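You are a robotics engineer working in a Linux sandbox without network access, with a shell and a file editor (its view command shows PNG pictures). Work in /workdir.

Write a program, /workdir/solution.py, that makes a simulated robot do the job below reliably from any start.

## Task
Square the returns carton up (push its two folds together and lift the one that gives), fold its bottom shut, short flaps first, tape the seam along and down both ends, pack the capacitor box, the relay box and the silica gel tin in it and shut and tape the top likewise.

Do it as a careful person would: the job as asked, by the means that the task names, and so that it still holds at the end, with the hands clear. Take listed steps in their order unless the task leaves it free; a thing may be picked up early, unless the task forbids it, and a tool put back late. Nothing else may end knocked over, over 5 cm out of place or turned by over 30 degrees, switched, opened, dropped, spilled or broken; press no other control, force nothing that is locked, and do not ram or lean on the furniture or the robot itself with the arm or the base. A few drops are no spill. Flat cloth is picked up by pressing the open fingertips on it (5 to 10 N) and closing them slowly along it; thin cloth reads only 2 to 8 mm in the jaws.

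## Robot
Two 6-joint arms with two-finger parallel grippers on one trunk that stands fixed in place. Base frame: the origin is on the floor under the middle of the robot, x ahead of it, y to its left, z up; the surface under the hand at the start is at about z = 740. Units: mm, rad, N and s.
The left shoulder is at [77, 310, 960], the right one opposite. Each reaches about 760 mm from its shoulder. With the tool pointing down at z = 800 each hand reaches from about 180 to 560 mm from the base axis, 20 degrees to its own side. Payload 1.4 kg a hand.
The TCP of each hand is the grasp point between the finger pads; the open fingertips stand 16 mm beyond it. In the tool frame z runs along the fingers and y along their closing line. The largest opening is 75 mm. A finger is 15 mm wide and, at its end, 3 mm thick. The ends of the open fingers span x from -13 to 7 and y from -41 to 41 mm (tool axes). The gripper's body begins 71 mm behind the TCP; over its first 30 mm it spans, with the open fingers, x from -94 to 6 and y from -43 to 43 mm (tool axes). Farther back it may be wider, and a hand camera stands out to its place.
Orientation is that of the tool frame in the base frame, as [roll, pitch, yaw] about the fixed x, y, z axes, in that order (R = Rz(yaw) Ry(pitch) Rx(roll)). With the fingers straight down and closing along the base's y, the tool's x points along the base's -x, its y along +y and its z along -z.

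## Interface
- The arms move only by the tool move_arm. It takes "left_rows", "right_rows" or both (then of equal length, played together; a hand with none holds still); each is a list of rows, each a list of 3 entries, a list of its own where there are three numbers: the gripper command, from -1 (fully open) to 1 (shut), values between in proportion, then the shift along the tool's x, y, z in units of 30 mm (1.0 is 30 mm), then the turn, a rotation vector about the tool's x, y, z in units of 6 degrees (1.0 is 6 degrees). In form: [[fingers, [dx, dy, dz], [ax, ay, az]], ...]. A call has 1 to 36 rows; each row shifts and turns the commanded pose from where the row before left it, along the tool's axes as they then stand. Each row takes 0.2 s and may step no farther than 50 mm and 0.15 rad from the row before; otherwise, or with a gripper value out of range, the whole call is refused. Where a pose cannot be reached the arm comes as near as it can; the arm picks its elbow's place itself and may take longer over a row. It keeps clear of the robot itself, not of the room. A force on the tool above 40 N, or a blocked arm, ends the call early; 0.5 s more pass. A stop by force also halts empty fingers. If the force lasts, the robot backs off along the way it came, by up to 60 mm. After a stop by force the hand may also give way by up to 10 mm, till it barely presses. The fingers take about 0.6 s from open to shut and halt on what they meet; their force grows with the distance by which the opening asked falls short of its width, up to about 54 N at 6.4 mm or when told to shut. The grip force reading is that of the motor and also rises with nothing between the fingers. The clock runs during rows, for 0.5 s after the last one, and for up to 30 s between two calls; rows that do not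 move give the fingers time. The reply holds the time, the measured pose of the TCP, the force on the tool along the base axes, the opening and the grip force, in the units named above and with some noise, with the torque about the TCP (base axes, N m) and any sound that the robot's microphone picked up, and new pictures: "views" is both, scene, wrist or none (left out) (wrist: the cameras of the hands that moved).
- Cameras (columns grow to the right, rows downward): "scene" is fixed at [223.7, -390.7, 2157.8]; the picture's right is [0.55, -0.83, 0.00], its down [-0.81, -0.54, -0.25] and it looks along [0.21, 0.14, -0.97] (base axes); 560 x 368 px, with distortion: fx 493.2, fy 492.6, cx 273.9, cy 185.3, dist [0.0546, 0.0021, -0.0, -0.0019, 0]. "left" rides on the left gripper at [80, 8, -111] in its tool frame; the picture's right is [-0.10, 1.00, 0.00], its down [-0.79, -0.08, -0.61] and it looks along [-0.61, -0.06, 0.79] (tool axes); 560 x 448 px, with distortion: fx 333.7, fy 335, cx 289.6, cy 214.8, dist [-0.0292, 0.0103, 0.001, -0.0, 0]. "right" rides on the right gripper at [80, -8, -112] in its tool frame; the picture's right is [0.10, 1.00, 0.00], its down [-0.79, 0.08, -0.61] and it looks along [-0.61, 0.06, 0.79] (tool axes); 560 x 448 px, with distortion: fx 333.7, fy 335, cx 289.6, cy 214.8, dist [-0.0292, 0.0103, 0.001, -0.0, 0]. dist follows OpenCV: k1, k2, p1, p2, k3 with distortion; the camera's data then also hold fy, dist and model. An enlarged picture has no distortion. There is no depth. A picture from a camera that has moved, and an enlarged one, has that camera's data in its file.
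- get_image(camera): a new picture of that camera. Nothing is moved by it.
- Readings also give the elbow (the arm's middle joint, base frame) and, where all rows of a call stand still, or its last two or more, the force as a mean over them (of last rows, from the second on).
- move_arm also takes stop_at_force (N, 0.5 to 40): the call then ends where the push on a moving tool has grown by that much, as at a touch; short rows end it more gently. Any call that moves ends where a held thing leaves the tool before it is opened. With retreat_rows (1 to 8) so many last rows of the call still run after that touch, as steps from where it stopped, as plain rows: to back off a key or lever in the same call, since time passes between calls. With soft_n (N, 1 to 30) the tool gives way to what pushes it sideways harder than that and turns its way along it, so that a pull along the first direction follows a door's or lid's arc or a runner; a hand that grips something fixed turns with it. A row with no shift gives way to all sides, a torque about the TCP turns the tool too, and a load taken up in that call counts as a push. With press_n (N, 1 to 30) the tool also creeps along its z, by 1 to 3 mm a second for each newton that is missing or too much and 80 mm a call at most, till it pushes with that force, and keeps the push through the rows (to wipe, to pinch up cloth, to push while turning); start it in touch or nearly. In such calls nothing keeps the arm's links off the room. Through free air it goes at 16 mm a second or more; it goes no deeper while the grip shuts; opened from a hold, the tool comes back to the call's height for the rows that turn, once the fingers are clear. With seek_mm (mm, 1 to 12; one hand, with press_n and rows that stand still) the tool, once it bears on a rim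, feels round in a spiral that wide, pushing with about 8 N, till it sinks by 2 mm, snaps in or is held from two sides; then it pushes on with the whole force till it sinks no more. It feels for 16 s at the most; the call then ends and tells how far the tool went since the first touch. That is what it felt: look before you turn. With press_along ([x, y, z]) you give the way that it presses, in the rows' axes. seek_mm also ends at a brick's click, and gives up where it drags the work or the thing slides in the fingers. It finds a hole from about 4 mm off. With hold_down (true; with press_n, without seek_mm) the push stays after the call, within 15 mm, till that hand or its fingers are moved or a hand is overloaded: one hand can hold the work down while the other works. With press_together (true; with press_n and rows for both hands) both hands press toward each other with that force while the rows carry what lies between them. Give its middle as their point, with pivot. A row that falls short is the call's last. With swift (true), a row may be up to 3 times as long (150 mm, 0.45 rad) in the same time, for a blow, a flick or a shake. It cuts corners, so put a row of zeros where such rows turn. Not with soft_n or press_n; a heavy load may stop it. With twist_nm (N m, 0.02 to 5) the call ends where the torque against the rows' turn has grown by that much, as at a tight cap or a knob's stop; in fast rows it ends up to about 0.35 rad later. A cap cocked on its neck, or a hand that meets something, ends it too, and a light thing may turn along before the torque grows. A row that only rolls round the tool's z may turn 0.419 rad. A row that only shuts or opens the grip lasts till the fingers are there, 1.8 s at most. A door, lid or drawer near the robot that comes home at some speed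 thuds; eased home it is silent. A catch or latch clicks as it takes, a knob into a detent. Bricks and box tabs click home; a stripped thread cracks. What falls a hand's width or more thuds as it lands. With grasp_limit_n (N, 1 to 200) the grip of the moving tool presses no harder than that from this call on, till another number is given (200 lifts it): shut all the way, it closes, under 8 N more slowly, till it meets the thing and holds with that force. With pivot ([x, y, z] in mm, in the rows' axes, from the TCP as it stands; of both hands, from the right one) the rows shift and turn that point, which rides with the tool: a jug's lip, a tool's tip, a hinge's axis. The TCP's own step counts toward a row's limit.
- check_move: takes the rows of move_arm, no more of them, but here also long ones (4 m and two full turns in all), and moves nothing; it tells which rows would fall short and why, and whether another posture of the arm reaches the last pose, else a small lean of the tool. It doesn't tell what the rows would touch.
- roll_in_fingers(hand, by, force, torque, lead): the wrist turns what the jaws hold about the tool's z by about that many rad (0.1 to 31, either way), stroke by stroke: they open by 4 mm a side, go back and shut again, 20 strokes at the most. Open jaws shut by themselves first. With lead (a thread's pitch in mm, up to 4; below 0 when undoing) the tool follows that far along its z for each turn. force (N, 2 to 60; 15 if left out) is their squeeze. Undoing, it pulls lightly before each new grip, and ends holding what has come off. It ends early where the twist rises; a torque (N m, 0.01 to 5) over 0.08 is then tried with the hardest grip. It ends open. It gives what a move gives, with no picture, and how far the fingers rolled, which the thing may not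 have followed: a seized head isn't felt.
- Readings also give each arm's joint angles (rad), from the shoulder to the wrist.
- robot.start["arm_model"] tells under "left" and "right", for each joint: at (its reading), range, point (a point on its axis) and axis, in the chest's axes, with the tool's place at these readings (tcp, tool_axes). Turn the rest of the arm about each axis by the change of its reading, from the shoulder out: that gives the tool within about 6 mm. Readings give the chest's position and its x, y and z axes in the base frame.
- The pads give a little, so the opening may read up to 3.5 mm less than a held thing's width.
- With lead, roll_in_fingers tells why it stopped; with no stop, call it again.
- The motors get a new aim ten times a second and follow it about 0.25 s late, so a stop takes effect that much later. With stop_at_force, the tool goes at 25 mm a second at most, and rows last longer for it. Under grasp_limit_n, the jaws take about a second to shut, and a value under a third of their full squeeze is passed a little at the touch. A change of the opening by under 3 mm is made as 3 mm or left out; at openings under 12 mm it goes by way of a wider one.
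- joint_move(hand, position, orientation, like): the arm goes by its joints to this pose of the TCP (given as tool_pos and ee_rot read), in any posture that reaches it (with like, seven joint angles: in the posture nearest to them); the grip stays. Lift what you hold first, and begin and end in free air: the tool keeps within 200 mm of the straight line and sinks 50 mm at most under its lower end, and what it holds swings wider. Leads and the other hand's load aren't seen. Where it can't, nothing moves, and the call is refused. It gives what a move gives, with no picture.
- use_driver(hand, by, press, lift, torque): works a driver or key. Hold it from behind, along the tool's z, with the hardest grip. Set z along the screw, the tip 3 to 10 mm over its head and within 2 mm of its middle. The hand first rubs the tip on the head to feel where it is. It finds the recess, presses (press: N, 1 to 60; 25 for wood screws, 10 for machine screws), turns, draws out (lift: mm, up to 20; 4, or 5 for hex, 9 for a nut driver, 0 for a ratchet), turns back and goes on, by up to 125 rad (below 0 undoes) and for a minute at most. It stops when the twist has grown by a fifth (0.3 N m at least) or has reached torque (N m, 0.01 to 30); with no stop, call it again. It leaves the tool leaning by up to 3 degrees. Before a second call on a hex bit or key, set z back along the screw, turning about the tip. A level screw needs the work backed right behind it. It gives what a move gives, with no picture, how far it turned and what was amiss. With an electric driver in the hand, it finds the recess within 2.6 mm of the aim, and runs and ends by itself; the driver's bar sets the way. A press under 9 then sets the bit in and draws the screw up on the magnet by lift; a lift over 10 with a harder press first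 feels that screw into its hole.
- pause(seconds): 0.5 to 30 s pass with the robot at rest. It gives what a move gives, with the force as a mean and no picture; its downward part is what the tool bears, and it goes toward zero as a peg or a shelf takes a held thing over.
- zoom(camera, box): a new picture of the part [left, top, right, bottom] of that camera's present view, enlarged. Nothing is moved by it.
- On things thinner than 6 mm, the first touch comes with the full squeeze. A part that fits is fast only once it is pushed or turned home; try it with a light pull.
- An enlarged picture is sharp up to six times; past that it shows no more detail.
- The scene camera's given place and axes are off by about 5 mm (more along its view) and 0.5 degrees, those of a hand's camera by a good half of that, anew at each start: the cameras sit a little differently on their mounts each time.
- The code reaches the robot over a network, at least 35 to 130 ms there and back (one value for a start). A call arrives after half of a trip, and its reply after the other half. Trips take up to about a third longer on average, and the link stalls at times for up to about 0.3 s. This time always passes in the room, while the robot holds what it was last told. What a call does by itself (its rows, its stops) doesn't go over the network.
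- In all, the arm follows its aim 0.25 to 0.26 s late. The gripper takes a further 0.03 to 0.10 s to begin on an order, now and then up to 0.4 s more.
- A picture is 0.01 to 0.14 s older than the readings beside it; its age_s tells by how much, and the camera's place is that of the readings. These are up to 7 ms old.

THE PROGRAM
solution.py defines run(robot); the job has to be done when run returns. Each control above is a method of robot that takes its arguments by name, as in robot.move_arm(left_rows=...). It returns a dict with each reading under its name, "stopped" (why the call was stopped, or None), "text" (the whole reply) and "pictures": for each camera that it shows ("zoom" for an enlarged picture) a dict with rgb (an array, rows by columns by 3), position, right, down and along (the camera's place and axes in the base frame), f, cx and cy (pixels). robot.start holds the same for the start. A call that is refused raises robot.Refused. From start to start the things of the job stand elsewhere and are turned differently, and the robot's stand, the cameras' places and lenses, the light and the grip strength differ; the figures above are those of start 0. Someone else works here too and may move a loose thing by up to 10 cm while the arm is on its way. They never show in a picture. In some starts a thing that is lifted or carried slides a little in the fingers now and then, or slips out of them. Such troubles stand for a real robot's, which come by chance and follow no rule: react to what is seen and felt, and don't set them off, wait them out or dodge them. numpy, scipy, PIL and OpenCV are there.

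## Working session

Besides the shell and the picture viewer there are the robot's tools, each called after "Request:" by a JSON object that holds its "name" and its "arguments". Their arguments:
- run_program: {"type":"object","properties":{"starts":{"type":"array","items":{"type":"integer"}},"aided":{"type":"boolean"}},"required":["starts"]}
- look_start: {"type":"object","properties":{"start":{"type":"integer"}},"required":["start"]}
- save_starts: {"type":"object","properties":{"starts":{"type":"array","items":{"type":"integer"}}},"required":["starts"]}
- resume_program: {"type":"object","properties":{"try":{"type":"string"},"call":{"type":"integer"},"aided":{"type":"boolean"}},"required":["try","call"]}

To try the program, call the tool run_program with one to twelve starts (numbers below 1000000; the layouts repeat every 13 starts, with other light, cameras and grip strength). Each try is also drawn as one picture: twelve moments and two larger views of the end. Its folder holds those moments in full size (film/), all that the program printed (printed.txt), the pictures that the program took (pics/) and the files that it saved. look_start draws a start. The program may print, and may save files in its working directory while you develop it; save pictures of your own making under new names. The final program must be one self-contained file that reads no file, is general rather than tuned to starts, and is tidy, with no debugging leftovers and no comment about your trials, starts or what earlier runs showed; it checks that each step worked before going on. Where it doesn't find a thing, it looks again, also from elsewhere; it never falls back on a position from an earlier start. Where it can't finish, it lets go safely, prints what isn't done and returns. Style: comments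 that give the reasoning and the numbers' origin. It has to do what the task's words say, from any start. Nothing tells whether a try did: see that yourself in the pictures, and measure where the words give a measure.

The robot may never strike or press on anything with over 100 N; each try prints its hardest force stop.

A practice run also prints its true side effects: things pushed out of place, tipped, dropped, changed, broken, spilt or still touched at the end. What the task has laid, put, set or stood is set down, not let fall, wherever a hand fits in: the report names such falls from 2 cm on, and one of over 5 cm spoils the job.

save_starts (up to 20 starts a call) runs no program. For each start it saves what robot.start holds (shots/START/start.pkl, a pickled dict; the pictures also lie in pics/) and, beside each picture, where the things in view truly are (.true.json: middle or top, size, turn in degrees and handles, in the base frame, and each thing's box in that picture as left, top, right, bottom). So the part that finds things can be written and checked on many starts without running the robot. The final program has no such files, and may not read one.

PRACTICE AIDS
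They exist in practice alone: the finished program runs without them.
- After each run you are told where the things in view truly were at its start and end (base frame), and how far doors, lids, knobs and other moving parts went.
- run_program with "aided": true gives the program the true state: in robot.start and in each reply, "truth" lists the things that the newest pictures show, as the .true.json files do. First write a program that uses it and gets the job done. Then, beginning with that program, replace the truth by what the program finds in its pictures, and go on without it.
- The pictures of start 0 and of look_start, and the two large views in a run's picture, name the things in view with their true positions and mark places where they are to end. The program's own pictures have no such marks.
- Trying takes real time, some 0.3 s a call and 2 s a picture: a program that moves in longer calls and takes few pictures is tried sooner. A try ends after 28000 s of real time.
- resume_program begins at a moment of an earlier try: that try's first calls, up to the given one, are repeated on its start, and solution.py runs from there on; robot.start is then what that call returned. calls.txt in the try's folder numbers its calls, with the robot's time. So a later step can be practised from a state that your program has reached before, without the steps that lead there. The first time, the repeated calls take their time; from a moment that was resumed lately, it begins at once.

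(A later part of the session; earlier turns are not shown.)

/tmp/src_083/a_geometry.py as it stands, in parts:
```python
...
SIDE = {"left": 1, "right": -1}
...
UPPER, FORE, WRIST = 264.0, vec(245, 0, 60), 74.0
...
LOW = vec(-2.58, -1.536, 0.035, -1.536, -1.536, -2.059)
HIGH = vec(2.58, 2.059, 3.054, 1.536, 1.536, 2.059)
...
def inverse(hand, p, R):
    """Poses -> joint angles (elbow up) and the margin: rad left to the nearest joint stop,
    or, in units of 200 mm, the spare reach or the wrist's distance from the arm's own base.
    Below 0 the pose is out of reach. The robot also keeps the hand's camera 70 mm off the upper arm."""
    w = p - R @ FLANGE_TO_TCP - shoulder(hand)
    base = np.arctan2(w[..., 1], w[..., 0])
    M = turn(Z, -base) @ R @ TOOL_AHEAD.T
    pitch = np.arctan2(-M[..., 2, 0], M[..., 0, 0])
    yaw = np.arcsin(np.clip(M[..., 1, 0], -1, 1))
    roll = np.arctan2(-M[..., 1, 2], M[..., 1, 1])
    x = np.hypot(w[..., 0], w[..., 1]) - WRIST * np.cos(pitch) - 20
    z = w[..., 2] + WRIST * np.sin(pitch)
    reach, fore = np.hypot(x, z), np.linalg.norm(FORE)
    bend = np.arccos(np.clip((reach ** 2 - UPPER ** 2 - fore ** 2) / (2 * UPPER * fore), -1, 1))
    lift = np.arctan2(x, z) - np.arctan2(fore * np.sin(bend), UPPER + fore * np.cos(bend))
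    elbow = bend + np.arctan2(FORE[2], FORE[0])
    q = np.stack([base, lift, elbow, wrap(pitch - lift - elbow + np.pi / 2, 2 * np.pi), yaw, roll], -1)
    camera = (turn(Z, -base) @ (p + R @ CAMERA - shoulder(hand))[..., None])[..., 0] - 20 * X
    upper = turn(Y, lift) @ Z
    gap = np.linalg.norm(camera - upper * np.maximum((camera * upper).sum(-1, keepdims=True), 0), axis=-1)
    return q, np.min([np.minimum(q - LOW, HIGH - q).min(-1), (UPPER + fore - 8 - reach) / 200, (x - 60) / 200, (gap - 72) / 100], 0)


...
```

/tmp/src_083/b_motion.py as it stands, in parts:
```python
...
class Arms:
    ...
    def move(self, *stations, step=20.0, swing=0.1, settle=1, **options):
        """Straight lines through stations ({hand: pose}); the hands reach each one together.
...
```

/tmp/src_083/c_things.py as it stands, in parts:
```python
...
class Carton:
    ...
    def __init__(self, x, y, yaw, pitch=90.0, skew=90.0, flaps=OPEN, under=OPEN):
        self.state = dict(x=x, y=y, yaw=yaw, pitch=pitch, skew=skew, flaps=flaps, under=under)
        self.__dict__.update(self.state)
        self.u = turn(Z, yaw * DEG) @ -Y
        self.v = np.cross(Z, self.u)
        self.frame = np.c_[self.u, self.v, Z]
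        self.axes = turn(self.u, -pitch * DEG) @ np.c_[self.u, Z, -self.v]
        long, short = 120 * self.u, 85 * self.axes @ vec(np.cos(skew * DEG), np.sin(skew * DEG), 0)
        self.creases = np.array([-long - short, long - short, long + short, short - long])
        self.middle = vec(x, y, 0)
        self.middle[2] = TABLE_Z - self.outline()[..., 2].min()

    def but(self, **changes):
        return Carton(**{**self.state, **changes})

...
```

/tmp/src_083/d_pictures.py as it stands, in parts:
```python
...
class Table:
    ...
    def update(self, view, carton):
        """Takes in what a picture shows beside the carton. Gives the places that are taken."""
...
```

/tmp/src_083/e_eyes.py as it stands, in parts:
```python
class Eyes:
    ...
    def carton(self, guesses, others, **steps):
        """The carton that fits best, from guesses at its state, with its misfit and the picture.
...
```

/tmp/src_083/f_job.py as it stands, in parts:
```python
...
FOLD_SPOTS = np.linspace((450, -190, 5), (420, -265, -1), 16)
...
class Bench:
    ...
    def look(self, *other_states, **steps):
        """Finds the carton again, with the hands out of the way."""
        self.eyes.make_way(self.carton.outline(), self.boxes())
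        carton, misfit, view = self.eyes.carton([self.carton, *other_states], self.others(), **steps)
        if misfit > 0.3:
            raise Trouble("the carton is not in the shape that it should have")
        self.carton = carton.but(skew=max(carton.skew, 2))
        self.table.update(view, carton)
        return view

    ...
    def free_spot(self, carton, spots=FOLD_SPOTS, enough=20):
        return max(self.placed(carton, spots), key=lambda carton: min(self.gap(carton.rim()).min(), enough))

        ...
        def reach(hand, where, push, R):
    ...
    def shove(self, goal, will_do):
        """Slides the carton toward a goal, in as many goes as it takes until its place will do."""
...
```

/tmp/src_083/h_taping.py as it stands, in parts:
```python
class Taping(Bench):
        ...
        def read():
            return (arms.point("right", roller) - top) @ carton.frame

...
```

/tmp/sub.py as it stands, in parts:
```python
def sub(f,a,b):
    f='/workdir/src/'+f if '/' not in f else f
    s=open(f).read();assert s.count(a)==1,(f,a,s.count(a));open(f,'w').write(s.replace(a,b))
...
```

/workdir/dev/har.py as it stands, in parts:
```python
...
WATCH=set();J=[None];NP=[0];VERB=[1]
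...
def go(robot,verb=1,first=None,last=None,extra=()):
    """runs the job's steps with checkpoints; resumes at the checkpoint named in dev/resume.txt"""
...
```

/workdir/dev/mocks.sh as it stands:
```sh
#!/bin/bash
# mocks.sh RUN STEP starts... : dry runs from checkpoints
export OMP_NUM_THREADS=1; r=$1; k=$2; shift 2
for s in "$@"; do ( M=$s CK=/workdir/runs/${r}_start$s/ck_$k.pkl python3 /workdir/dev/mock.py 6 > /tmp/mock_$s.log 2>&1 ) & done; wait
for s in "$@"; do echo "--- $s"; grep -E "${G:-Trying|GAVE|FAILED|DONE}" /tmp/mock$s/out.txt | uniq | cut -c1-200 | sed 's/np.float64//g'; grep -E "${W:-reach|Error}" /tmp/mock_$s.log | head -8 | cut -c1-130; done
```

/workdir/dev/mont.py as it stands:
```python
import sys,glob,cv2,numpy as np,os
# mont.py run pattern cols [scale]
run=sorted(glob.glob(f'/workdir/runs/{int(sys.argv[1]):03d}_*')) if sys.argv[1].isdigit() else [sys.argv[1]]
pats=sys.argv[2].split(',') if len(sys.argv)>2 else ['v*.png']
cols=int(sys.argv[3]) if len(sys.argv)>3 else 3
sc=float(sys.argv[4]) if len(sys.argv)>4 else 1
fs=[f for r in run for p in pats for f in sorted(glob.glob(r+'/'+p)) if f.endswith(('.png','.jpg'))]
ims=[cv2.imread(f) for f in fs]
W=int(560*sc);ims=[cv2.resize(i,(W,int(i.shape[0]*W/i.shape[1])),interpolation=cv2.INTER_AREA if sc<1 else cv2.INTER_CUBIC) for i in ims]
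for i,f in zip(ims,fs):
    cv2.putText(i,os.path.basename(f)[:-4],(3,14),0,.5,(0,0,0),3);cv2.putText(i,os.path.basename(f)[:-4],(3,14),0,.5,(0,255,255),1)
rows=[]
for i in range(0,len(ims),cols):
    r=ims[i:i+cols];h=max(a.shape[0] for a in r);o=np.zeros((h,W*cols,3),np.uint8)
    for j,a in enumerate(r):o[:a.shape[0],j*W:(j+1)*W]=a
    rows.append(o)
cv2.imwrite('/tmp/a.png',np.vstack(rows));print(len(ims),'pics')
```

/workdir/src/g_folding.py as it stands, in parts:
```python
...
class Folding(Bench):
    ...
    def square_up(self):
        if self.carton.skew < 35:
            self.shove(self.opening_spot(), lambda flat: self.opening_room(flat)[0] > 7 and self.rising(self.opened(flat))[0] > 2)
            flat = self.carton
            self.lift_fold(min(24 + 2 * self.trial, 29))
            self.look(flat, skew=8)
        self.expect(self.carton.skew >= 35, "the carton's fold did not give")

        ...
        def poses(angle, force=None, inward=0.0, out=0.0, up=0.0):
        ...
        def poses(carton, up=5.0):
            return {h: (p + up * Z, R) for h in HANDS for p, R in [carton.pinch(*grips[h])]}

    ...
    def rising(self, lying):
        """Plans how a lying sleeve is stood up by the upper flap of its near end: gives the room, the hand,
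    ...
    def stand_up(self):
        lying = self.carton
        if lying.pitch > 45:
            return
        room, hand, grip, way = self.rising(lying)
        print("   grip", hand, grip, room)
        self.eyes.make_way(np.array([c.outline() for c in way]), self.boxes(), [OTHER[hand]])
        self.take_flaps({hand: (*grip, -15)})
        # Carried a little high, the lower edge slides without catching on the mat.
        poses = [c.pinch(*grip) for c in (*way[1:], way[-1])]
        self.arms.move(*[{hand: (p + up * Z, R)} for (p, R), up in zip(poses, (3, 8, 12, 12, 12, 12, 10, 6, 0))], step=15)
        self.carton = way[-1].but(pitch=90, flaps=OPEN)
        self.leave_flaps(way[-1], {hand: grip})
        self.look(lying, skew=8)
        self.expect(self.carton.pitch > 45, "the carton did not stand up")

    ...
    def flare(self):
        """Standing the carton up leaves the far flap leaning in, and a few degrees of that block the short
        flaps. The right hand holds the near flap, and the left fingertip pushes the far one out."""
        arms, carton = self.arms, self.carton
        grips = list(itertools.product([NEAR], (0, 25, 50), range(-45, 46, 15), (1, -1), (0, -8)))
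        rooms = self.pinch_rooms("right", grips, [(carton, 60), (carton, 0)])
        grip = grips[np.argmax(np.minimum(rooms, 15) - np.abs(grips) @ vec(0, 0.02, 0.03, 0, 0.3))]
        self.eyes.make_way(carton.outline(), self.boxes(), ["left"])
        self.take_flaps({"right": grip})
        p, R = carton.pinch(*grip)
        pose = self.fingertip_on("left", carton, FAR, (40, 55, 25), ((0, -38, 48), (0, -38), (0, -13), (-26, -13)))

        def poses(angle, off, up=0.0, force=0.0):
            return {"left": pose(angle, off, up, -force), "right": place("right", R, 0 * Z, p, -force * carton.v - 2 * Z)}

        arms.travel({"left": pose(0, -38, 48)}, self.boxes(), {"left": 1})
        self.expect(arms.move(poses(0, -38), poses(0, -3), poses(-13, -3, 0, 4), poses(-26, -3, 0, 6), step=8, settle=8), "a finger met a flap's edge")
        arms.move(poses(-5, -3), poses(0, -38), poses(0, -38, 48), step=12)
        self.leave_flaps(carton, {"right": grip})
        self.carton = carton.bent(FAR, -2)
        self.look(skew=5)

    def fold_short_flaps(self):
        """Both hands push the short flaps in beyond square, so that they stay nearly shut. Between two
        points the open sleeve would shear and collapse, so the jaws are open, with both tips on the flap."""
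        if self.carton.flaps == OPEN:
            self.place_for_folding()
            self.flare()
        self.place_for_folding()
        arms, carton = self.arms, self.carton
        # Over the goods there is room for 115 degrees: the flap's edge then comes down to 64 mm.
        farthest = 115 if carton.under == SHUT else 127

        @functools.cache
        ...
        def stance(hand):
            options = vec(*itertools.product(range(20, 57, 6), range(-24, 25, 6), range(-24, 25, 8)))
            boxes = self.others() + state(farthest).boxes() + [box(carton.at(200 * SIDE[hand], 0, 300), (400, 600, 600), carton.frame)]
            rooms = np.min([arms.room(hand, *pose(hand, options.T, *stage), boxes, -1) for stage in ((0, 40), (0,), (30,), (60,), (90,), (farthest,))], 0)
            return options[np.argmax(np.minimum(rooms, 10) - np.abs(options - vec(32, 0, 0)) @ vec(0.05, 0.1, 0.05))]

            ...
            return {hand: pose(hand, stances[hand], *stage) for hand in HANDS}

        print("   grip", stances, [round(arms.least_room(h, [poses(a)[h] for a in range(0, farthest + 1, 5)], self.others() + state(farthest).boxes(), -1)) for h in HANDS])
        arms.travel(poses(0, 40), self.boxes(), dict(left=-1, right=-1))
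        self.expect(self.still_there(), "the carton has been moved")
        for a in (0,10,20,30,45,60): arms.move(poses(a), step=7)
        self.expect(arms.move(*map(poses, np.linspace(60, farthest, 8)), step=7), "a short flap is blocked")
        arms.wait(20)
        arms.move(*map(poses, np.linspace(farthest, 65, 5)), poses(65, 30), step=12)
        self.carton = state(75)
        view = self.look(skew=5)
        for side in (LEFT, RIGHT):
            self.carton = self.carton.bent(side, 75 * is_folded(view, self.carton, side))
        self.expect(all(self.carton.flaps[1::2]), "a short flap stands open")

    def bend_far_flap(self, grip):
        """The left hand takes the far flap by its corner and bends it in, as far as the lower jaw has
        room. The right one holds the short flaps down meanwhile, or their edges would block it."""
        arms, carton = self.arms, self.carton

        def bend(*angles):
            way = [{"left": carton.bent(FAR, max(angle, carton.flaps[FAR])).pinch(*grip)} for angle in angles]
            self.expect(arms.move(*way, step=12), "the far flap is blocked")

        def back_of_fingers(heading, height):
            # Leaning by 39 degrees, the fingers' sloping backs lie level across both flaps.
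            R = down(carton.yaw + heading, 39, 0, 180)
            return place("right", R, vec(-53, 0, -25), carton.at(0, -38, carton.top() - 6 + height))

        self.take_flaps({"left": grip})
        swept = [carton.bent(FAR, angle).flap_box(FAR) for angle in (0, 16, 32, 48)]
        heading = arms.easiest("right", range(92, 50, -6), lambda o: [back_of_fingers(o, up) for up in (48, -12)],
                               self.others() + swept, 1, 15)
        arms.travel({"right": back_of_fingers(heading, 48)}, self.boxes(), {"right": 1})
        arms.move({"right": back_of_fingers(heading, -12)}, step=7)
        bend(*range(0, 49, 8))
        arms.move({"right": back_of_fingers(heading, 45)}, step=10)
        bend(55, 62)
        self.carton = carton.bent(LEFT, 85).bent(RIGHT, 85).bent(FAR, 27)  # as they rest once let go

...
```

```bash
cd /workdir; export OMP_NUM_THREADS=1; cat /tmp/t6.py; python3 - <<'E'
import sys; sys.path.insert(0,'dev')
from sub import *
sub('a_geometry.py','''    Below 0 the pose is out of reach. The robot also keeps the hand's camera 70 mm off the upper arm."""''','''    Below 0 the pose is out of reach. The robot also keeps the hand's camera 70 mm off the upper arm,
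    and the wrist off its trunk, which it meets when the arm swings inward by over 80 degrees."""''')
sub('a_geometry.py','''    return q, np.min([np.minimum(q - LOW, HIGH - q).min(-1), (UPPER + fore - 8 - reach) / 200, (x - 60) / 200, (gap - 72) / 100], 0)''','''    return q, np.min([np.minimum(q - LOW, HIGH - q).min(-1), (UPPER + fore - 8 - reach) / 200, (x - 60) / 200,
                      (gap - 72) / 100, 1.43 + SIDE[hand] * base], 0)''')
E
time python3 /tmp/t6.py
```

```text
import sys,os;sys.path.insert(0,'/workdir/dev')
from dbg import *
job=pickle.load(open(f'/workdir/runs/082_start78/ck_2.pkl','rb'))[0];job.goods={};job.gun=None;job.table.tall=[]
self=job;arms=job.arms
def rooms(lying,hand,hover=60):
    upright = Carton(450,-190,5,skew=max(lying.skew, 70))
    edge = lying.but(pitch=45).outline()[..., 2].argmin()
    start, end = (c.outline().reshape(-1, 3)[edge] for c in (lying, upright))
    way = []
    for pitch in (0, 12, 24, 36, 48, 58, 68, 78, 87):
        t = min(pitch / 58, 1)
        c = lying.moved(pitch=pitch, yaw=t * (upright.yaw - lying.yaw), skew=t * (upright.skew - lying.skew))
        x, y, _ = start + t * (end - start) - c.outline().reshape(-1, 3)[edge]
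        way.append(c.moved(x=x, y=y).bent(FAR, np.interp(pitch, (0, 12, 75, 87), (-15,-5,7,19))))
    stages = [(c, 0) for c in way[::2]] + [(way[-1], 65)]
    grips = list(itertools.product([FAR], range(-90, 91, 30), range(-60, 61, 15), (1, -1)))
    a=self.pinch_rooms(hand, grips, stages)
    b=self.pinch_rooms(hand, [(*g,-15) for g in grips], [(lying,hover),(lying,0)])
    r=np.minimum(a,b);return r.max(),grips[r.argmax()]
for yaw in (3,18):
  for y in range(-60,-341,-40):
    print(yaw,y,' '.join('%3d/%3d'%tuple(rooms(Carton(x,y,yaw,0,66),h)[0] for h in HANDS) for x in range(360,521,20)))
3 -60 -13/-11  -6/ -7  -6/ -4   1/  4   6/ 12   6/ 19   6/ 21   6/ 27   7/ 27
3 -100 -13/-11  -6/ -7   0/ -4   7/  4   8/ 13   9/ 19  10/ 21  10/ 23  10/ 23
3 -140 -13/-12  -7/ -7   0/ -6   6/  4  10/ 13  10/ 19  10/ 19  10/ 19  10/ 19
3 -180 -13/-12  -8/-12  -1/ -7   4/  0   8/  9  10/ 13  10/ 12  10/ 14  10/ 18
3 -220 -13/-15  -8/-11  -3/ -7   2/ -2   7/  5  10/  6  10/  6  10/  6  10/  6
3 -260 -13/ -8  -9/ -8  -4/ -8   0/ -5   5/ -1   9/ -1  10/ -1  10/ -1  10/  1
3 -300 -13/ -8  -9/ -7  -5/ -5   0/  2   3/  5   8/  4  10/  5  10/  6  10/  6
3 -340 -13/ -1 -10/ -1  -5/  2  -1/  6   2/ 10   6/ 14   9/ 13  10/ 15  10/ 18
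18 -60 -18/ -9 -12/ -2  -6/  1  -2/  7   3/ 14  10/ 19  10/ 19  10/ 19  10/ 19
18 -100 -17/-15 -12/ -7  -7/ -2  -3/  3   1/  6   7/  6  10/  6  10/  9  10/ 14
18 -140 -16/-11 -12/ -8  -7/ -6  -4/  1   0/ -1   5/ -1  10/  0  10/  4  10/ 10
18 -180 -16/ -8 -12/ -8  -8/ -5  -5/ -1  -1/ -1   3/  0   7/  5  10/  6  10/ 11
18 -220 -15/ -7 -12/ -5  -8/ -1  -6/  6  -2/  6   2/  7   6/ 10  10/ 15  10/ 19
18 -260 -15/ -1 -13/ -1  -9/  6  -6/  6  -3/ 12   0/ 16   4/ 19   8/ 19  10/ 19
18 -300 -15/  6 -13/  6 -11/  7  -6/ 14  -3/ 14   0/ 19   2/ 19   6/ 20   8/ 20
18 -340 -16/ 14 -14/ 14 -11/ 14  -7/ 19  -5/ 19  -2/ 19  -2/ 20   1/ 20  -1/ 25
real	0m53.253s
user	0m52.568s
sys	0m0.055s
```

```bash
cd /workdir; for s in 94 92; do echo ---- $s; awk '/^== 2/{p=1} /^== 4/{p=0} p' runs/083_start$s/out.txt | grep -vE 'fit v' | sed 's/np.float64//g' | cut -c1-170 | head -48; done
```

```text
---- 94
== 2 stand it up call=61 t=134 real=193 cpu=16
   grip left (2, 25, -60, -1) 7.744010126370835
  take_flaps:128 t=148 | l [ 358 -276  906] e=[0 1 1] F=[-1  2  1] w=55.9
  take_flaps:129 t=150 | l [ 359 -277  909] e=[0 0 4] F=[ 1 -3  0] w=2.7
  stand_up:217 t=156 | l [ 505 -206  998] e=[ 4 -1  8] F=[-4  3  2] w=2.8
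  leave_flaps:137 t=158 | l [ 504 -205  993] e=[2 0 3] F=[-2  1 -1] w=29.8
  leave_flaps:138 t=160 | l [ 475 -174 1050] e=[ 1 -1  0] F=[ 2 -2  0] w=29.8
  look t=163 C(417,-201,y4,p90,s2)
   T  [ 330 -169  876] y5 t90 mid=[ 414. -192.] LW=69
== 3 square it up call=75 t=163 real=235 cpu=24
Trying to square it up: the short flaps were out of reach.
  let_go:40 t=171 | l [ 388  213 1037] e=[0 1 0] F=[1 0 1] w=44.8
  back_off:28 t=172 | l [ 388  213 1037] e=[0 0 0] F=[1 0 1] w=44.8
  back_off:29 t=173 | l [ 388  213 1037] e=[0 0 0] F=[1 0 1] w=44.8
  back_off:28 t=174 | r [ 262 -470  984] e=[0 0 0] F=[ 0  0 -1]
  back_off:29 t=175 | r [ 262 -470  984] e=[0 0 0] F=[0 0 0]
Trying to square it up: the carton is not in the shape that it should have.
  back_off:28 t=178 | l [ 388  213 1037] e=[0 0 0] F=[0 0 0] w=44.8
  back_off:29 t=179 | l [ 388  213 1037] e=[0 0 0] F=[2 0 0] w=44.8
  back_off:28 t=180 | r [ 262 -470  984] e=[0 0 0] F=[-1  0  0]
  back_off:29 t=181 | r [ 262 -470  984] e=[0 0 0] F=[0 0 0]
Trying to square it up: the carton is not in the shape that it should have.
  back_off:28 t=185 | l [ 388  213 1037] e=[0 0 0] F=[ 0  0 -1] w=44.8
  back_off:29 t=186 | l [ 388  213 1037] e=[0 0 0] F=[0 0 0] w=44.8
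  back_off:28 t=187 | r [ 262 -470  984] e=[0 0 0] F=[0 0 0]
  back_off:29 t=188 | r [ 262 -470  984] e=[0 0 0] F=[0 0 1]
Trying to square it up: the carton is not in the shape that it should have.
  back_off:28 t=191 | l [ 388  213 1037] e=[0 0 0] F=[0 0 0] w=44.8
  back_off:29 t=192 | l [ 388  213 1037] e=[0 0 0] F=[1 0 0] w=44.8
  back_off:28 t=193 | r [ 262 -470  984] e=[0 0 0] F=[ 0 -1  0]
  back_off:29 t=194 | r [ 262 -470  984] e=[0 0 0] F=[ 0  0 -1]
Trying to square it up: the carton is not in the shape that it should have.
GAVE UP square it up
   T  [ 330 -169  876] y5 t90 mid=[ 414. -192.] LW=69
  back_off:28 t=197 | l [ 388  214 1037] e=[1 0 0] F=[ 0 -1 -1] w=44.8
  back_off:29 t=198 | l [ 388  214 1037] e=[1 0 0] F=[-1  0  0] w=44.8
  back_off:28 t=199 | r [ 262 -470  984] e=[0 0 0] F=[0 0 1]
  back_off:29 t=200 | r [ 262 -470  984] e=[0 0 0] F=[0 0 0]
END t=200
   T end cap[585 170 769]y16t0 [ 330 -169  876] y5 t90 mid=[ 414. -192.] LW=69 rel[505 101 766]y-76t0 sil[374  95 771]y38t0
---- 92
== 2 stand it up call=61 t=139 real=208 cpu=24
   grip left (2, 25, -60, -1) 7.744010126370835
  take_flaps:128 t=152 | l [ 353 -261  904] e=[ 0  1 -1] F=[-1  1  1] w=56.3
  take_flaps:129 t=155 | l [ 353 -261  901] e=[ 0  1 -4] F=[-1  2 -1] w=1.8
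   | stopped in row 27 (left hand): the held thing left the tool; the commanded pose is now the measured one
  stand_up:217 STOP t=161 | l [ 504 -206  995] e=[0 0 0] F=[-1  0  0]
Trying to stand it up: a flap is not in the jaws.
  back_off:28 t=162 | l [ 504 -206  995] e=[0 0 1] F=[-1  0  0]
  back_off:29 t=165 | l [ 487 -156 1021] e=[ 0 -1  0] F=[ 3 -2  0]
  back_off:28 t=166 | r [ 322 -519 1035] e=[ 1  0 -1] F=[-2  1 -1]
  back_off:29 t=167 | r [ 322 -519 1035] e=[ 1  0 -1] F=[ 0  0 -1]
  look t=172 C(486,-218,y5,p90,s73)
   T  [ 388 -202  876] y5 t90 mid=[ 473. -218.] LW=74
== 3 square it up call=77 t=176 real=246 cpu=27
   grip (3, 0, -45, -1, -24) 15.00780932913284
   grip (1, 0, 30, 1, 0) 31.87501365426028
  take_flaps:128 t=185 | l [ 487 -103  979] e=[-1  0  0] F=[0 0 1] w=56.0 | r [ 507 -341  973] e=[ 0  1 -1] F=[0 0 0] w=56.6
  take_flaps:129 t=188 | l [493 -89 975] e=[ 5 13 -3] F=[-2  6  2] w=5.1 | r [ 506 -354  974] e=[  0 -11  -1] F=[-1 -4  0] w=2.7
  twist:169 t=192 | l [476 -46 981] e=[-2 18 -3] F=[-2  5 -1] w=3.4 | r [ 453 -317  980] e=[  9 -11   1] F=[ 2 -3  1] w=2.7
   T  [ 373 -257  882] y-7 t90 mid=[ 448. -214.] LBF=-20 LW=127
  twist:171 t=210 | l [455 -52 974] e=[ 2 18 -5] F=[1 3 6] w=3.1 | r [ 475 -326  976] e=[  4 -15   1] F=[ 1 -5  2] w=2.7
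   T  [ 355 -219  878] y5 t90 mid=[ 442. -215.] LBF=-19 LW=88
  leave_flaps:137 t=212 | l [453 -69 977] e=[ 0  2 -1] F=[ 1 -1  1] w=30.2 | r [ 474 -314  973] e=[ 2 -3 -2] F=[2 0 1] w=29.8
  leave_flaps:138 t=213 | l [ 426  -74 1042] e=[ 0  0 -2] F=[-1  0 -1] w=30.2 | r [ 452 -312 1037] e=[ 0  0 -2] F=[-1  0 -2] w=29.6
  look t=217 C(449,-202,y7,p90,s86)
   T  [ 349 -211  876] y7 t90 mid=[ 436. -207.] LBF=-6 LW=86
```

```bash
cd /workdir; awk '/^== 2/{p=1} /^== 4/{p=0} p' runs/083_start94/out.txt | grep -E 'fit v|look' | head -12; python3 dev/mont.py runs/083_start94 'v01[0-5]*fit.jpg' 3 0.7
```

```text
   fit v012_fit C(468,-252,y2,p0,s69) 0.010
   fit v013_fit C(416,-199,y5,p90,s67) 0.184
   fit v014_fit C(417,-199,y3,p90,s-111) 0.162
   fit v015_fit C(417,-201,y4,p90,s-110) 0.126
  look t=163 C(417,-201,y4,p90,s2)
   fit v016_fit C(350,-181,y24,p90,s2) 7.818
   fit v017_fit C(494,-268,y3,p90,s2) 1.401
   fit v018_fit C(494,-248,y3,p90,s2) 0.843
   fit v019_fit C(349,-180,y24,p90,s2) 7.807
   fit v020_fit C(495,-273,y3,p90,s2) 1.386
   fit v021_fit C(495,-265,y3,p90,s2) 0.862
   fit v022_fit C(349,-179,y24,p90,s2) 7.838
6 pics
```

View /tmp/a.png

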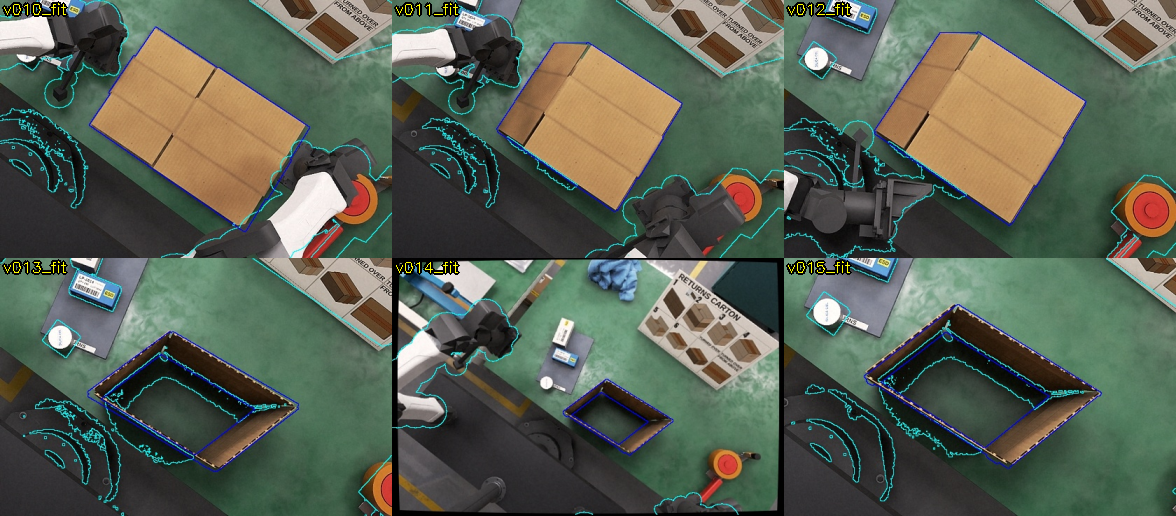

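```bash
cd /workdir; export OMP_NUM_THREADS=1; python3 - <<'E'
import sys; sys.path.insert(0,'dev')
from sub import *
sub('c_things.py','''        self.state = dict(x=x, y=y, yaw=yaw, pitch=pitch, skew=skew, flaps=flaps, under=under)''','''        skew = min(max(skew, 2), 178)
        self.state = dict(x=x, y=y, yaw=yaw, pitch=pitch, skew=skew, flaps=flaps, under=under)''')
sub('f_job.py','''        self.carton = carton.but(skew=max(carton.skew, 2))
        self.table.update(view, carton)''','''        self.carton = carton
        self.table.update(view, carton)''')
sub('g_folding.py','''        lying = self.carton
        if lying.pitch > 45:
            return
        room, hand''','''        if self.carton.pitch > 45:
            return
        self.square_up()
        self.shove(self.free_spot(self.carton, FOLD_SPOTS + 25 * X), lambda lying: self.rising(lying)[0] > -2)
        lying = self.carton
        room, hand''')
sub('g_folding.py','''for stage in ((0, 40), (0,), (30,), (60,), (90,), (farthest,))], 0)''','''for stage in ((0, 40), (0,), (30,), (60,), (65, 25), (90,), (farthest,))], 0)''')
sub('g_folding.py','''poses(65, 30), step=12)''','''poses(65, 25), step=12)''')
E
G='grip|WARN|Trying|GAVE|FAILED' dev/mocks.sh 083 4 88 96 2>&1 | head -40
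```

```text
--- 88
   grip left 2 [-30.  60.  -8.  40.] 11.510218557121647
   grip {'left': array([38.,  0.,  0.]), 'right': array([20., -6.,  0.])} [4, 2]
WARN reach right 0.0 [  1.3  29.6  64.5  87.8  19.9 -99.3]
   grip right 0 [ 0. 15. -8. 45.] 12.07553243496309
   grip left 2 [ 0. 69. -8. 96.] 12.53611396668795
WARN reach right 0.0 [  1.3  29.6  64.5  87.8  19.9 -99.3]   after   fold_short_flaps:3
--- 96
   grip left 2 [-30.  60.  -8.  40.] 12.397774053643086
   grip {'left': array([38.,  0.,  0.]), 'right': array([20., -6.,  0.])} [4, 2]
WARN reach right 0.0 [ -11.1   29.    62.6   87.8   20.8 -105.4]
WARN reach right 0.01 [ -10.2   28.4   63.4   87.2   20.8 -104.4]
WARN reach right 0.0 [  1.6  29.9  64.1  87.9  19.9 -99.3]
WARN reach right 0.02 [  1.1  28.8  63.6  86.9  18.8 -97.4]
   grip right 0 [ 0. 15. -8. 45.] 12.075532434963065
   grip left 2 [ 0. 69. -8. 96.] 12.536113966688081
WARN reach right 0.0 [ -11.1   29.    62.6   87.8   20.8 -105.4]   after    grip {'left': arr
WARN reach right 0.01 [ -10.2   28.4   63.4   87.2   20.8 -104.4]   after    grip {'left': arr
WARN reach right 0.0 [  1.6  29.9  64.1  87.9  19.9 -99.3]   after   fold_short_flaps:3
WARN reach right 0.02 [  1.1  28.8  63.6  86.9  18.8 -97.4]   after   fold_short_flaps:3
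```

```bash
cd /workdir; export OMP_NUM_THREADS=1; python3 - <<'E'
import sys; sys.path.insert(0,'dev')
from sub import *
sub('g_folding.py','''for stage in ((0, 40), (0,), (30,), (60,), (65, 25), (90,), (farthest,))], 0)''','''for stage in ((0, 40), (0,), (30,), (60,), (90,), (farthest,))], 0)''')
sub('g_folding.py','''        arms.move(*map(poses, np.linspace(farthest, 65, 5)), poses(65, 25), step=12)''','''        arms.move(*map(poses, np.linspace(farthest, 45, 7)), step=12)''')
E
cat > solution.py <<'E'
import sys; sys.path.insert(0,'/workdir/dev')
from har import *
def run(robot):
    WATCH.update(['twist','flare','fold_short_flaps','bend','press_flap','fold_long_flaps','tape','tip_over','put_good','take_good']);go(robot,last=5)
E
```

```text
(no output)
```

Request:
{"name": "resume_program", "arguments": {"try": "083_start88", "call": 82, "aided": true}}

```text
start 88: the program ran to its end; ended at 330 s after 73 calls; force stops 0; side effects: w carton back bottom is still touched; w carton left bottom is still touched; picture: runs/084_start88/film.png
truly, at the start (base frame, mm): returns carton middle [425.0, -95.0, 742.0], turned -68.0 degrees; capacitor box middle [579.0, 131.0, 769.0], turned 138.0 degrees; returns carton inside top [383.0, -112.0, 828.0], turned -68.0 degrees; relay box middle [448.0, 200.0, 766.0], turned -92.0 degrees; silica gel tin middle [369.0, 128.0, 771.0], turned -112.0 degrees; returns carton left bottom flap middle [328.0, -96.0, 749.0], turned to 0.0 degrees (shut 90.0, open 0.0); returns carton front bottom flap middle [337.0, -130.0, 742.0], turned to 0.0 degrees (shut 90.0, open 0.0); returns carton left wall middle [412.0, -63.0, 749.0], turned to 2.0 degrees (shut 90.0, open 0.0); returns carton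 back bottom flap middle [400.0, -288.0, 752.0], turned to 0.0 degrees (shut 90.0, open 0.0); returns carton back wall middle [487.0, -253.0, 752.0], turned to 178.0 degrees (shut 90.0, open 0.0); returns carton left top flap middle [495.0, -30.0, 749.0], turned to 0.0 degrees (shut 90.0, open 0.0); returns carton front top flap middle [512.0, -61.0, 742.0], turned to 0.0 degrees (shut 90.0, open 0.0); returns carton back top flap middle [574.0, -219.0, 752.0], turned to 0.0 degrees (shut 90.0, open 0.0); returns board middle [446.0, 200.0, 744.0], turned -92.0 degrees
truly, at the end (base frame, mm): returns carton middle [313.0, 108.0, 911.0], turned -4.0 degrees; capacitor box middle [579.0, 131.0, 768.0], turned 138.0 degrees; returns carton inside top [338.0, 184.0, 966.0], turned -4.0 degrees; relay box middle [445.0, 327.0, 762.0], turned -93.0 degrees; silica gel tin middle [366.0, 145.0, 771.0], turned -108.0 degrees; returns carton back bottom flap middle [431.0, 247.0, 1001.0], turned to -12.0 degrees (shut 90.0, open 0.0); returns carton back wall middle [402.0, 257.0, 913.0], turned to 115.0 degrees (shut 90.0, open 0.0); returns carton left bottom flap middle [278.0, 170.0, 1030.0], turned to 14.0 degrees (shut 90.0, open 0.0); returns carton left wall middle [243.0, 192.0, 951.0], turned to 65.0 degrees (shut 90.0, open 0.0); returns carton back top flap middle [373.0, 274.0, 826.0], turned to 1.5 degrees (shut 90.0, open 0.0); returns carton left top flap middle [216.0, 209.0, 867.0], turned to 1.2 degrees (shut 90.0, open 0.0); returns carton front bottom flap middle [340.0, 80.0, 995.0], turned to -13.5 degrees (shut 90.0, open 0.0); returns carton right bottom flap middle [496.0, 157.0, 958.0], turned to 5.7 degrees (shut 90.0, open 0.0); returns carton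 right wall middle [472.0, 172.0, 873.0], turned to 65.0 degrees (shut 90.0, open 0.0); returns carton front top flap middle [284.0, 121.0, 823.0], turned to -6.8 degrees (shut 90.0, open 0.0); returns carton right top flap middle [444.0, 190.0, 789.0], turned to 0.8 degrees (shut 90.0, open 0.0)
truly, parts that move: returns carton left bottom flap turns from 90 (shut) to 0 (open) degrees: 0 at the start, -18.1 to 15.3 on the way, 14 at the end; returns carton front bottom flap turns from 90 (shut) to 0 (open) degrees: 0 at the start, -28.9 to 0.2 on the way, -13.5 at the end; returns carton left wall turns from 90 (shut) to 0 (open) degrees: 2 at the start, 2 to 127.5 on the way, 65 at the end; returns carton back bottom flap turns from 90 (shut) to 0 (open) degrees: 0 at the start, -15.1 to 16.6 on the way, -12 at the end; returns carton back wall turns from 90 (shut) to 0 (open) degrees: 178 at the start, 52.5 to 178 on the way, 115 at the end; returns carton left top flap turns from 90 (shut) to 0 (open) degrees: 0 at the start, 0 to 2.7 on the way, 1.2 at the end; returns carton front top flap turns from 90 (shut) to 0 (open) degrees: 0 at the start, -15.4 to 6.2 on the way, -6.8 at the end; returns carton back top flap turns from 90 (shut) to 0 (open) degrees: 0 at the start, -0.5 to 3.3 on the way, 1.5 at the end
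```

```bash
cd /workdir; grep -vE 'fit v' runs/084_start88/out.txt | sed 's/np.float64//g' | cut -c1-170 | head -60
```

```text
ck ((1.0400000000000715), '/workdir/runs/083_start88/ck_4.idx')
resumed /workdir/runs/083_start88/ck_4.pkl 200.5 199.7
== 4 fold the bottom's short flaps call=82 t=200 real=0 cpu=1
  take_flaps:128 t=208 | r [ 362 -192  974] e=[ 0  0 -1] F=[1 0 1] w=56.8
  take_flaps:129 t=211 | r [ 361 -193  973] e=[-1  0 -2] F=[-1  0  0] w=2.7
   grip left 2 [-30.  60.  -8.  40.] 11.510218557121647
  flare:264 t=223 | l [ 556 -139  977] e=[-12  -5  -1] F=[-7  1  0] | r [ 367 -194  973] e=[17  1  2] F=[3 1 1] w=2.7
   T  KBF=-7 [ 378 -196  877] y5 t90 mid=[ 465. -193.] FBF=-10 LBF=-5 LW=87
  flare:265 t=226 | l [ 490 -155 1037] e=[0 0 0] F=[ 0  1 -1] | r [ 362 -194  973] e=[1 1 0] F=[2 0 2] w=2.7
   T  [ 373 -197  877] y5 t88 mid=[ 460. -197.] FBF=-6 LBF=-5 LW=85
  leave_flaps:137 t=228 | r [ 362 -194  973] e=[1 0 0] F=[1 0 0] w=29.6
  leave_flaps:138 t=230 | r [ 365 -203 1039] e=[ 2 -1 -1] F=[0 0 1] w=29.6
  look t=234 C(458,-196,y5,p90,s83)
   T  [ 367 -197  876] y5 t90 mid=[ 454. -197.] LBF=-5 LW=85
   grip {'left': array([44.,  0.,  0.]), 'right': array([ 26., -18.,   0.])} [1, 7]
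  fold_short_flaps:305 t=246 | l [447 -68 984] e=[ 0  3 -1] F=[-2  4 -1] | r [ 471 -322  985] e=[ 2 -2 -1] F=[ 1 -2  2]
   T  [ 366 -193  876] y5 t90 mid=[ 453. -199.] LW=81 RBF=4
  fold_short_flaps:305 t=247 | l [446 -77 983] e=[-1  5 -2] F=[ 0  2 -1] | r [ 472 -312  985] e=[ 2 -3 -1] F=[-2 -2 -1]
   T  [ 343 -197  876] y17 t90 mid=[ 430. -200.] LW=71 RBF=7
  fold_short_flaps:305 t=248 | l [447 -89 982] e=[-1  4 -1] F=[-2  2 -1] | r [ 472 -300  983] e=[ 4 -2  0] F=[-2 -1 -1]
   T  [ 312 -209  876] y34 t90 mid=[ 398. -204.] LW=59 RBF=6
  fold_short_flaps:305 t=250 | l [447 -99 979] e=[-2  4  0] F=[1 2 2] | r [ 477 -293  982] e=[ 9 -4  3] F=[-2 -1  2]
   T  [ 311 -209  876] y39 t90 mid=[ 397. -201.] LBF=5 LW=56 RBF=8
  fold_short_flaps:305 t=251 | l [ 444 -113  974] e=[-6  3  5] F=[-3  4  3] | r [ 477 -280  973] e=[11 -5  3] F=[ 1 -3  5]
   T  KBF=-7 [ 316 -207  876] y46 t90 mid=[ 402. -201.] LBF=6 LW=48 RBF=12
  fold_short_flaps:305 t=253 | l [ 447 -129  968] e=[-4 -1 10] F=[-3  4  7] | r [ 475 -268  960] e=[10 -4  3] F=[-1 -4  3]
   T  KBF=-9 [ 319 -198  876] y50 t90 mid=[ 405. -194.] FBF=-5 LBF=9 LW=42 RBF=14
  fold_short_flaps:306 t=257 | l [ 449 -154  932] e=[ -2 -26  42] F=[-2  2 25] | r [ 473 -254  898] e=[ 8 10 10] F=[ 1 -3 13]
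   T  KBF=-15 [ 329 -147  874] y56 t88 mid=[ 412. -165.] FBF=-29 FTF=-15 LBF=12 LW=21 RBF=16
  fold_short_flaps:308 t=281 | l [ 449 -115  967] e=[-1  1 -3] F=[ 2 -2  0] | r [ 466 -275  970] e=[0 0 0] F=[1 1 0]
   T  KBF=-15 [ 312 -149  887] y45 t79 mid=[ 398. -147.] FBF=-14 FTF=-7 LBF=12 LW=46 RBF=6
  look t=288 C(352,31,y-53,p90,s129)
   T  KBF=-14 [289  30 900] y69 t78 mid=[343.  98.] FBF=-14 LBF=14 LW=72 RBF=6
      folded 3 [0.  0.  0.  0.  0.  0.  0.  0.  0.  0.  0.  0.  0.1 0.  0.1 0.1 0.1] [0 0 0 0 0 0 0 0 0 0 0 0 0 0 0 0 0]
      folded 1 [0.  0.  0.  0.  0.  0.  0.  0.1 0.1 0.1 0.  0.  0.  0.  0.  0.  0. ] [1 1 1 1 1 1 1 1 1 1 1 1 1 1 1 1 1]
Trying to fold the bottom's short flaps: a short flap stands open.
  back_off:28 t=294 | l [343 211 983] e=[ 3 -1  0] F=[ 1 -1  0]
  back_off:29 t=295 | l [343 211 983] e=[ 3 -1  0] F=[ 0 -1  0]
  back_off:28 t=296 | r [ 313 -391  983] e=[2 0 0] F=[-1  1 -1]
  back_off:29 t=297 | r [ 313 -391  983] e=[2 0 0] F=[-1  0 -1]
Trying to fold the bottom's short flaps: the carton is not in the shape that it should have.
  back_off:28 t=303 | l [338 287 982] e=[ 2 -2 -1] F=[-2 -1  2]
  back_off:29 t=304 | l [338 287 982] e=[ 2 -2 -1] F=[-1 -2  1]
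  back_off:28 t=305 | r [ 314 -392  983] e=[1 0 0] F=[-1  0 -1]
  back_off:29 t=306 | r [ 314 -392  983] e=[1 0 0] F=[-2  0  0]
Trying to fold the bottom's short flaps: the carton is not in the shape that it should have.
  back_off:28 t=311 | l [337 287 982] e=[0 0 0] F=[0 0 4]
  back_off:29 t=312 | l [337 287 982] e=[0 0 0] F=[ 0 -1  3]
  back_off:28 t=313 | r [ 316 -392  983] e=[ 2 -1  0] F=[-2  0 -1]
  back_off:29 t=314 | r [ 316 -392  983] e=[ 2 -1  0] F=[-1  0  0]
Trying to fold the bottom's short flaps: the carton is not in the shape that it should have.
  back_off:28 t=318 | l [337 287 982] e=[0 0 0] F=[0 0 2]
  back_off:29 t=320 | l [337 287 982] e=[0 0 0] F=[-1  0  2]
  back_off:28 t=321 | r [ 317 -392  983] e=[1 0 0] F=[-1  0 -1]
  back_off:29 t=322 | r [ 317 -392  983] e=[1 0 0] F=[-1  0  0]
Trying to fold the bottom's short flaps: the carton is not in the shape that it should have.
GAVE UP fold the bottom's short flaps
   T  KBF=-12 [313 108 911] y86 t81 mid=[343.  27.] FBF=-14 FTF=-7 LBF=14 LW=65 RBF=6
  back_off:28 t=326 | l [336 287 981] e=[-1  0 -1] F=[ 1 -1  3]
  back_off:29 t=327 | l [336 287 981] e=[-1  0 -1] F=[1 0 3]
```

```bash
cd /workdir; awk '/def fold_short_flaps/{p=1} /def bend|def press_flap/{if(p&&!/fold_short/)exit} p' /tmp/src_082/g_folding.py; echo ------; awk '/def fold_short_flaps/{p=1} /def bend|def press_flap/{if(p&&!/fold_short/)exit} p' /tmp/src_083/g_folding.py
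```

```text
    def fold_short_flaps(self):
        """A fingertip on each short flap pushes it in beyond square, so that it stays nearly shut.
        Pushing off the middle, toward the sharp corners, squares a skewed carton on the way."""
        if self.carton.flaps[FAR] == 0:
            self.place_for_folding()
            self.flare()
        self.place_for_folding()
        arms, carton = self.arms, self.carton
        # Over the goods there is room for 115 degrees: the flap's edge then comes down to 64 mm.
        farthest = 115 if carton.under == SHUT else 125
        aside = np.clip(0.7 * (90 - carton.skew), -19, 19)

        @functools.cache
        def state(angle):
            return carton.but(skew=np.interp(angle, (0, 25), (carton.skew, 90))).bent(LEFT, angle).bent(RIGHT, angle)

        def pose(hand, stance, angle, off=3.0):
            heading, tilt, slant = stance
            hinge, half, out, normal = state(angle).flap(LEFT if hand == "left" else RIGHT)
            R = turn(carton.v, -SIDE[hand] * slant * DEG) @ turn(carton.u, tilt * DEG) @ down(carton.yaw - heading * SIDE[hand])
            return tip(hand, R, hinge + 66 * out - off * normal + aside * unit(half))

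        def stance(hand, headings, slants, stages):
            other_half = box(carton.at(200 * SIDE[hand], 0, 300), (400, 600, 600), carton.frame)
            return vec(*arms.easiest(hand, itertools.product(headings, (10, 20, 0, 30), slants),
                                     lambda stance: [pose(hand, stance, *stage) for stage in stages],
                                     self.others() + state(farthest).boxes() + [other_half], 1, 12))

        # Squeezed from end to end, the sleeve shears unless the fingertips hold on the flaps, as only
        # their flat sides do. From 55 degrees on the flaps brace it, and the hands turn to fit in it.
        first = {h: stance(h, (0, 15), (30, 40, 20), ((0, 45), (0,), (30,), (55,))) for h in HANDS}
        last = {h: stance(h, (60, 75, 90, 45, 105, 30), (20, 10, 30, 40), ((65, 30), (90,), (farthest,))) for h in HANDS}

        def poses(angle, off=3.0, turned=1.0):
            return {h: pose(h, first[h] + turned * (last[h] - first[h]), angle, off) for h in HANDS}

        print("   grip", first, last, [round(arms.least_room(h, [poses(a, 3, np.interp(a, (55, 95), (0, 1)))[h] for a in range(0, farthest + 1, 5)], self.others() + state(farthest).boxes(), 1)) for h in HANDS])
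        arms.travel(poses(0, 45, 0), self.boxes(), dict(left=1, right=1))
        self.expect(self.still_there(), "the carton has been moved")
        way = [poses(angle, turned=np.interp(angle, (55, 95), (0, 1))) for angle in np.linspace(0, farthest, 14)]
        self.expect(arms.move(*way, step=7), "a short flap is blocked")
        arms.wait(20)
        arms.move(*[poses(angle) for angle in np.linspace(farthest, 65, 5)], poses(65, 30), step=12)
        self.carton = state(75)
        view = self.look(skew=5)
        for side in (LEFT, RIGHT):
            self.carton = self.carton.bent(side, 75 * is_folded(view, self.carton, side))
        self.expect(all(self.carton.flaps[1::2]), "a short flap stands open")

------
    def fold_short_flaps(self):
        for hand, side in (("left", LEFT), ("right", RIGHT)):
            if not self.carton.flaps[side]:
                self.fold_short_flap(hand, side)
```

```bash
cd /workdir; for d in runs/079_start* runs/08[12]_start*; do awk -v d=${d#runs/} '/^== 4/{p=1;printf "\n%s:",d} /^== 5/{p=0} p&&/^   T/{s=$0; gsub(/\[[^]]*\]/,"",s); gsub(/mid=|t90|t89|   T/,"",s); gsub(/ +/," ",s); n++; if(n<=4)printf "%s |",s} /^== /{n=0} p&&/Trying/{printf " X"}' $d/out.txt; done | cut -c1-220
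```

```text
079_start57: y3 LBF=129 LW=88 RBF=124 | y3 LBF=78 LW=88 RBF=76 | y3 LBF=78 LW=88 RBF=76 |
079_start60: y5 LBF=128 LW=89 RBF=120 | y5 LBF=78 LW=88 RBF=73 | y5 LBF=78 LW=88 RBF=73 |
079_start62: y4 LBF=123 LW=88 RBF=120 | y4 LBF=75 LW=88 RBF=73 | y4 LBF=75 LW=88 RBF=73 |
081_start66: y8 LBF=104 LW=88 RBF=120 | y8 LBF=62 LW=88 RBF=73 | y8 LBF=62 LW=88 RBF=73 |
081_start68: KBF=5 KTF=5 y12 LW=93 | X KBF=6 KTF=5 y12 LW=94 | KBF=6 KTF=4 y5 LW=92 | KBF=6 KTF=4 y7 LW=90 | X X X X
081_start70: KTF=6 y27 FBF=-7 LBF=30 LW=73 | X KTF=5 y28 FBF=-4 LBF=15 LW=70 | y51 FBF=-5 LBF=15 LW=63 | KTF=4 y70 FBF=-5 LBF=14 LW=63 | X X X X
081_start71: y7 LBF=124 LW=88 RBF=123 | y7 LBF=75 LW=88 RBF=75 | y7 LBF=75 LW=88 RBF=75 |
081_start72: KBF=7 y33 LBF=-5 LW=66 | KBF=7 y40 LBF=-5 LW=67 | KBF=7 y52 LBF=-5 LW=66 | KBF=7 y53 LBF=-5 LW=66 | X X X X X
081_start73: y25 FBF=-6 LBF=30 LW=75 | X y26 LBF=15 LW=78 | y41 LBF=15 LW=68 | y57 LBF=15 LW=68 | X X X X
081_start74: KTF=6 y17 LBF=86 LW=88 | X KTF=5 y16 LBF=46 LW=86 | y8 LBF=45 LW=86 | KTF=18 y8 t91 FBF=-6 FTF=-14 LBF=46 LTF=4 LW=81 | X X X X
081_start75: KBF=4 KTF=4 y12 LW=90 | X KBF=4 y13 LW=89 | KBF=4 KTF=4 y7 LW=86 | KBF=4 KTF=4 y14 LW=83 | X X X X
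081_start77: y6 LBF=123 LW=88 RBF=126 | y6 LBF=75 LW=88 RBF=76 | y6 LBF=75 LW=88 RBF=76 |
082_start79: KBF=-5 y15 FBF=-30 LW=74 | y10 FBF=-12 LW=81 | y10 FBF=-12 LW=81 | y-8 FBF=-12 LBF=-22 LW=125 | X X X X X
082_start80: X y14 LW=88 | y6 t91 LBF=-16 LW=89 | y6 t91 LBF=-17 LW=88 | y6 LBF=-5 LW=87 | X X X X
082_start81: X y13 LBF=-4 LW=85 | y5 t91 LBF=-8 LW=88 | y5 LBF=-9 LW=88 | y6 LBF=-7 LW=88 | X X X X
082_start83: X y20 LW=81 | y-4 t88 LBF=-13 LW=126 | y5 LBF=-15 LW=88 | y6 LW=85 | X X X X
082_start84: X y11 LBF=-5 LW=89 | y5 t91 LBF=-19 LW=91 | y5 t91 LBF=-20 LW=91 | y8 LBF=-6 LW=85 | X X X X
082_start85: X y20 LW=83 | y9 t91 LBF=-17 LW=88 | y9 t91 LBF=-18 LW=88 | y9 LBF=-6 LW=86 | X X X X
082_start86: X y8 LW=89 | y5 t91 LBF=-7 LW=90 | y5 LBF=-8 LW=90 | y5 LBF=-5 LW=89 | X X X X
082_start90: X y14 LBF=-5 LW=86 | y6 t91 LBF=-19 LW=91 | y5 LBF=-20 LW=91 | y6 LBF=-7 LW=87 | X X X X
```

```bash
cd /workdir; export OMP_NUM_THREADS=1; python3 - <<'E'
import sys; sys.path.insert(0,'dev')
from sub import *
old=open('/tmp/src_082/g_folding.py').read()
a=old.index('    def fold_short_flaps');b=old.index('    def ',old.index('a short flap stands open'))
new=old[a:b].replace('if self.carton.flaps[FAR] == 0:','if self.carton.flaps == OPEN:')
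s=open('src/g_folding.py').read()
a=s.index('    def fold_short_flaps');b=s.index('    def bend_far_flap')
open('src/g_folding.py','w').write(s[:a]+new+s[b:])
E
G='grip|WARN|Trying|GAVE|FAILED' dev/mocks.sh 083 4 88 96 2>&1 | head -40
```

```text
--- 88
   grip left 2 [-30.  60.  -8.  40.] 11.510218557121647
   grip {'left': array([ 0., 10., 40.]), 'right': array([ 0., 20., 20.])} {'left': array([60., 20., 30.]), 'right': array([90., 10., 30.])} [7, 10]
   grip right 0 [ 0. 15. -8. 45.] 12.07553243496309
   grip left 2 [ 0. 69. -8. 96.] 12.53611396668795
--- 96
   grip left 2 [-30.  60.  -8.  40.] 12.397774053643086
   grip {'left': array([ 0., 10., 40.]), 'right': array([ 0., 20., 20.])} {'left': array([75., 20., 30.]), 'right': array([90., 10., 30.])} [8, 10]
   grip right 0 [ 0. 15. -8. 45.] 12.075532434963065
   grip left 2 [ 0. 69. -8. 96.] 12.536113966688081
```

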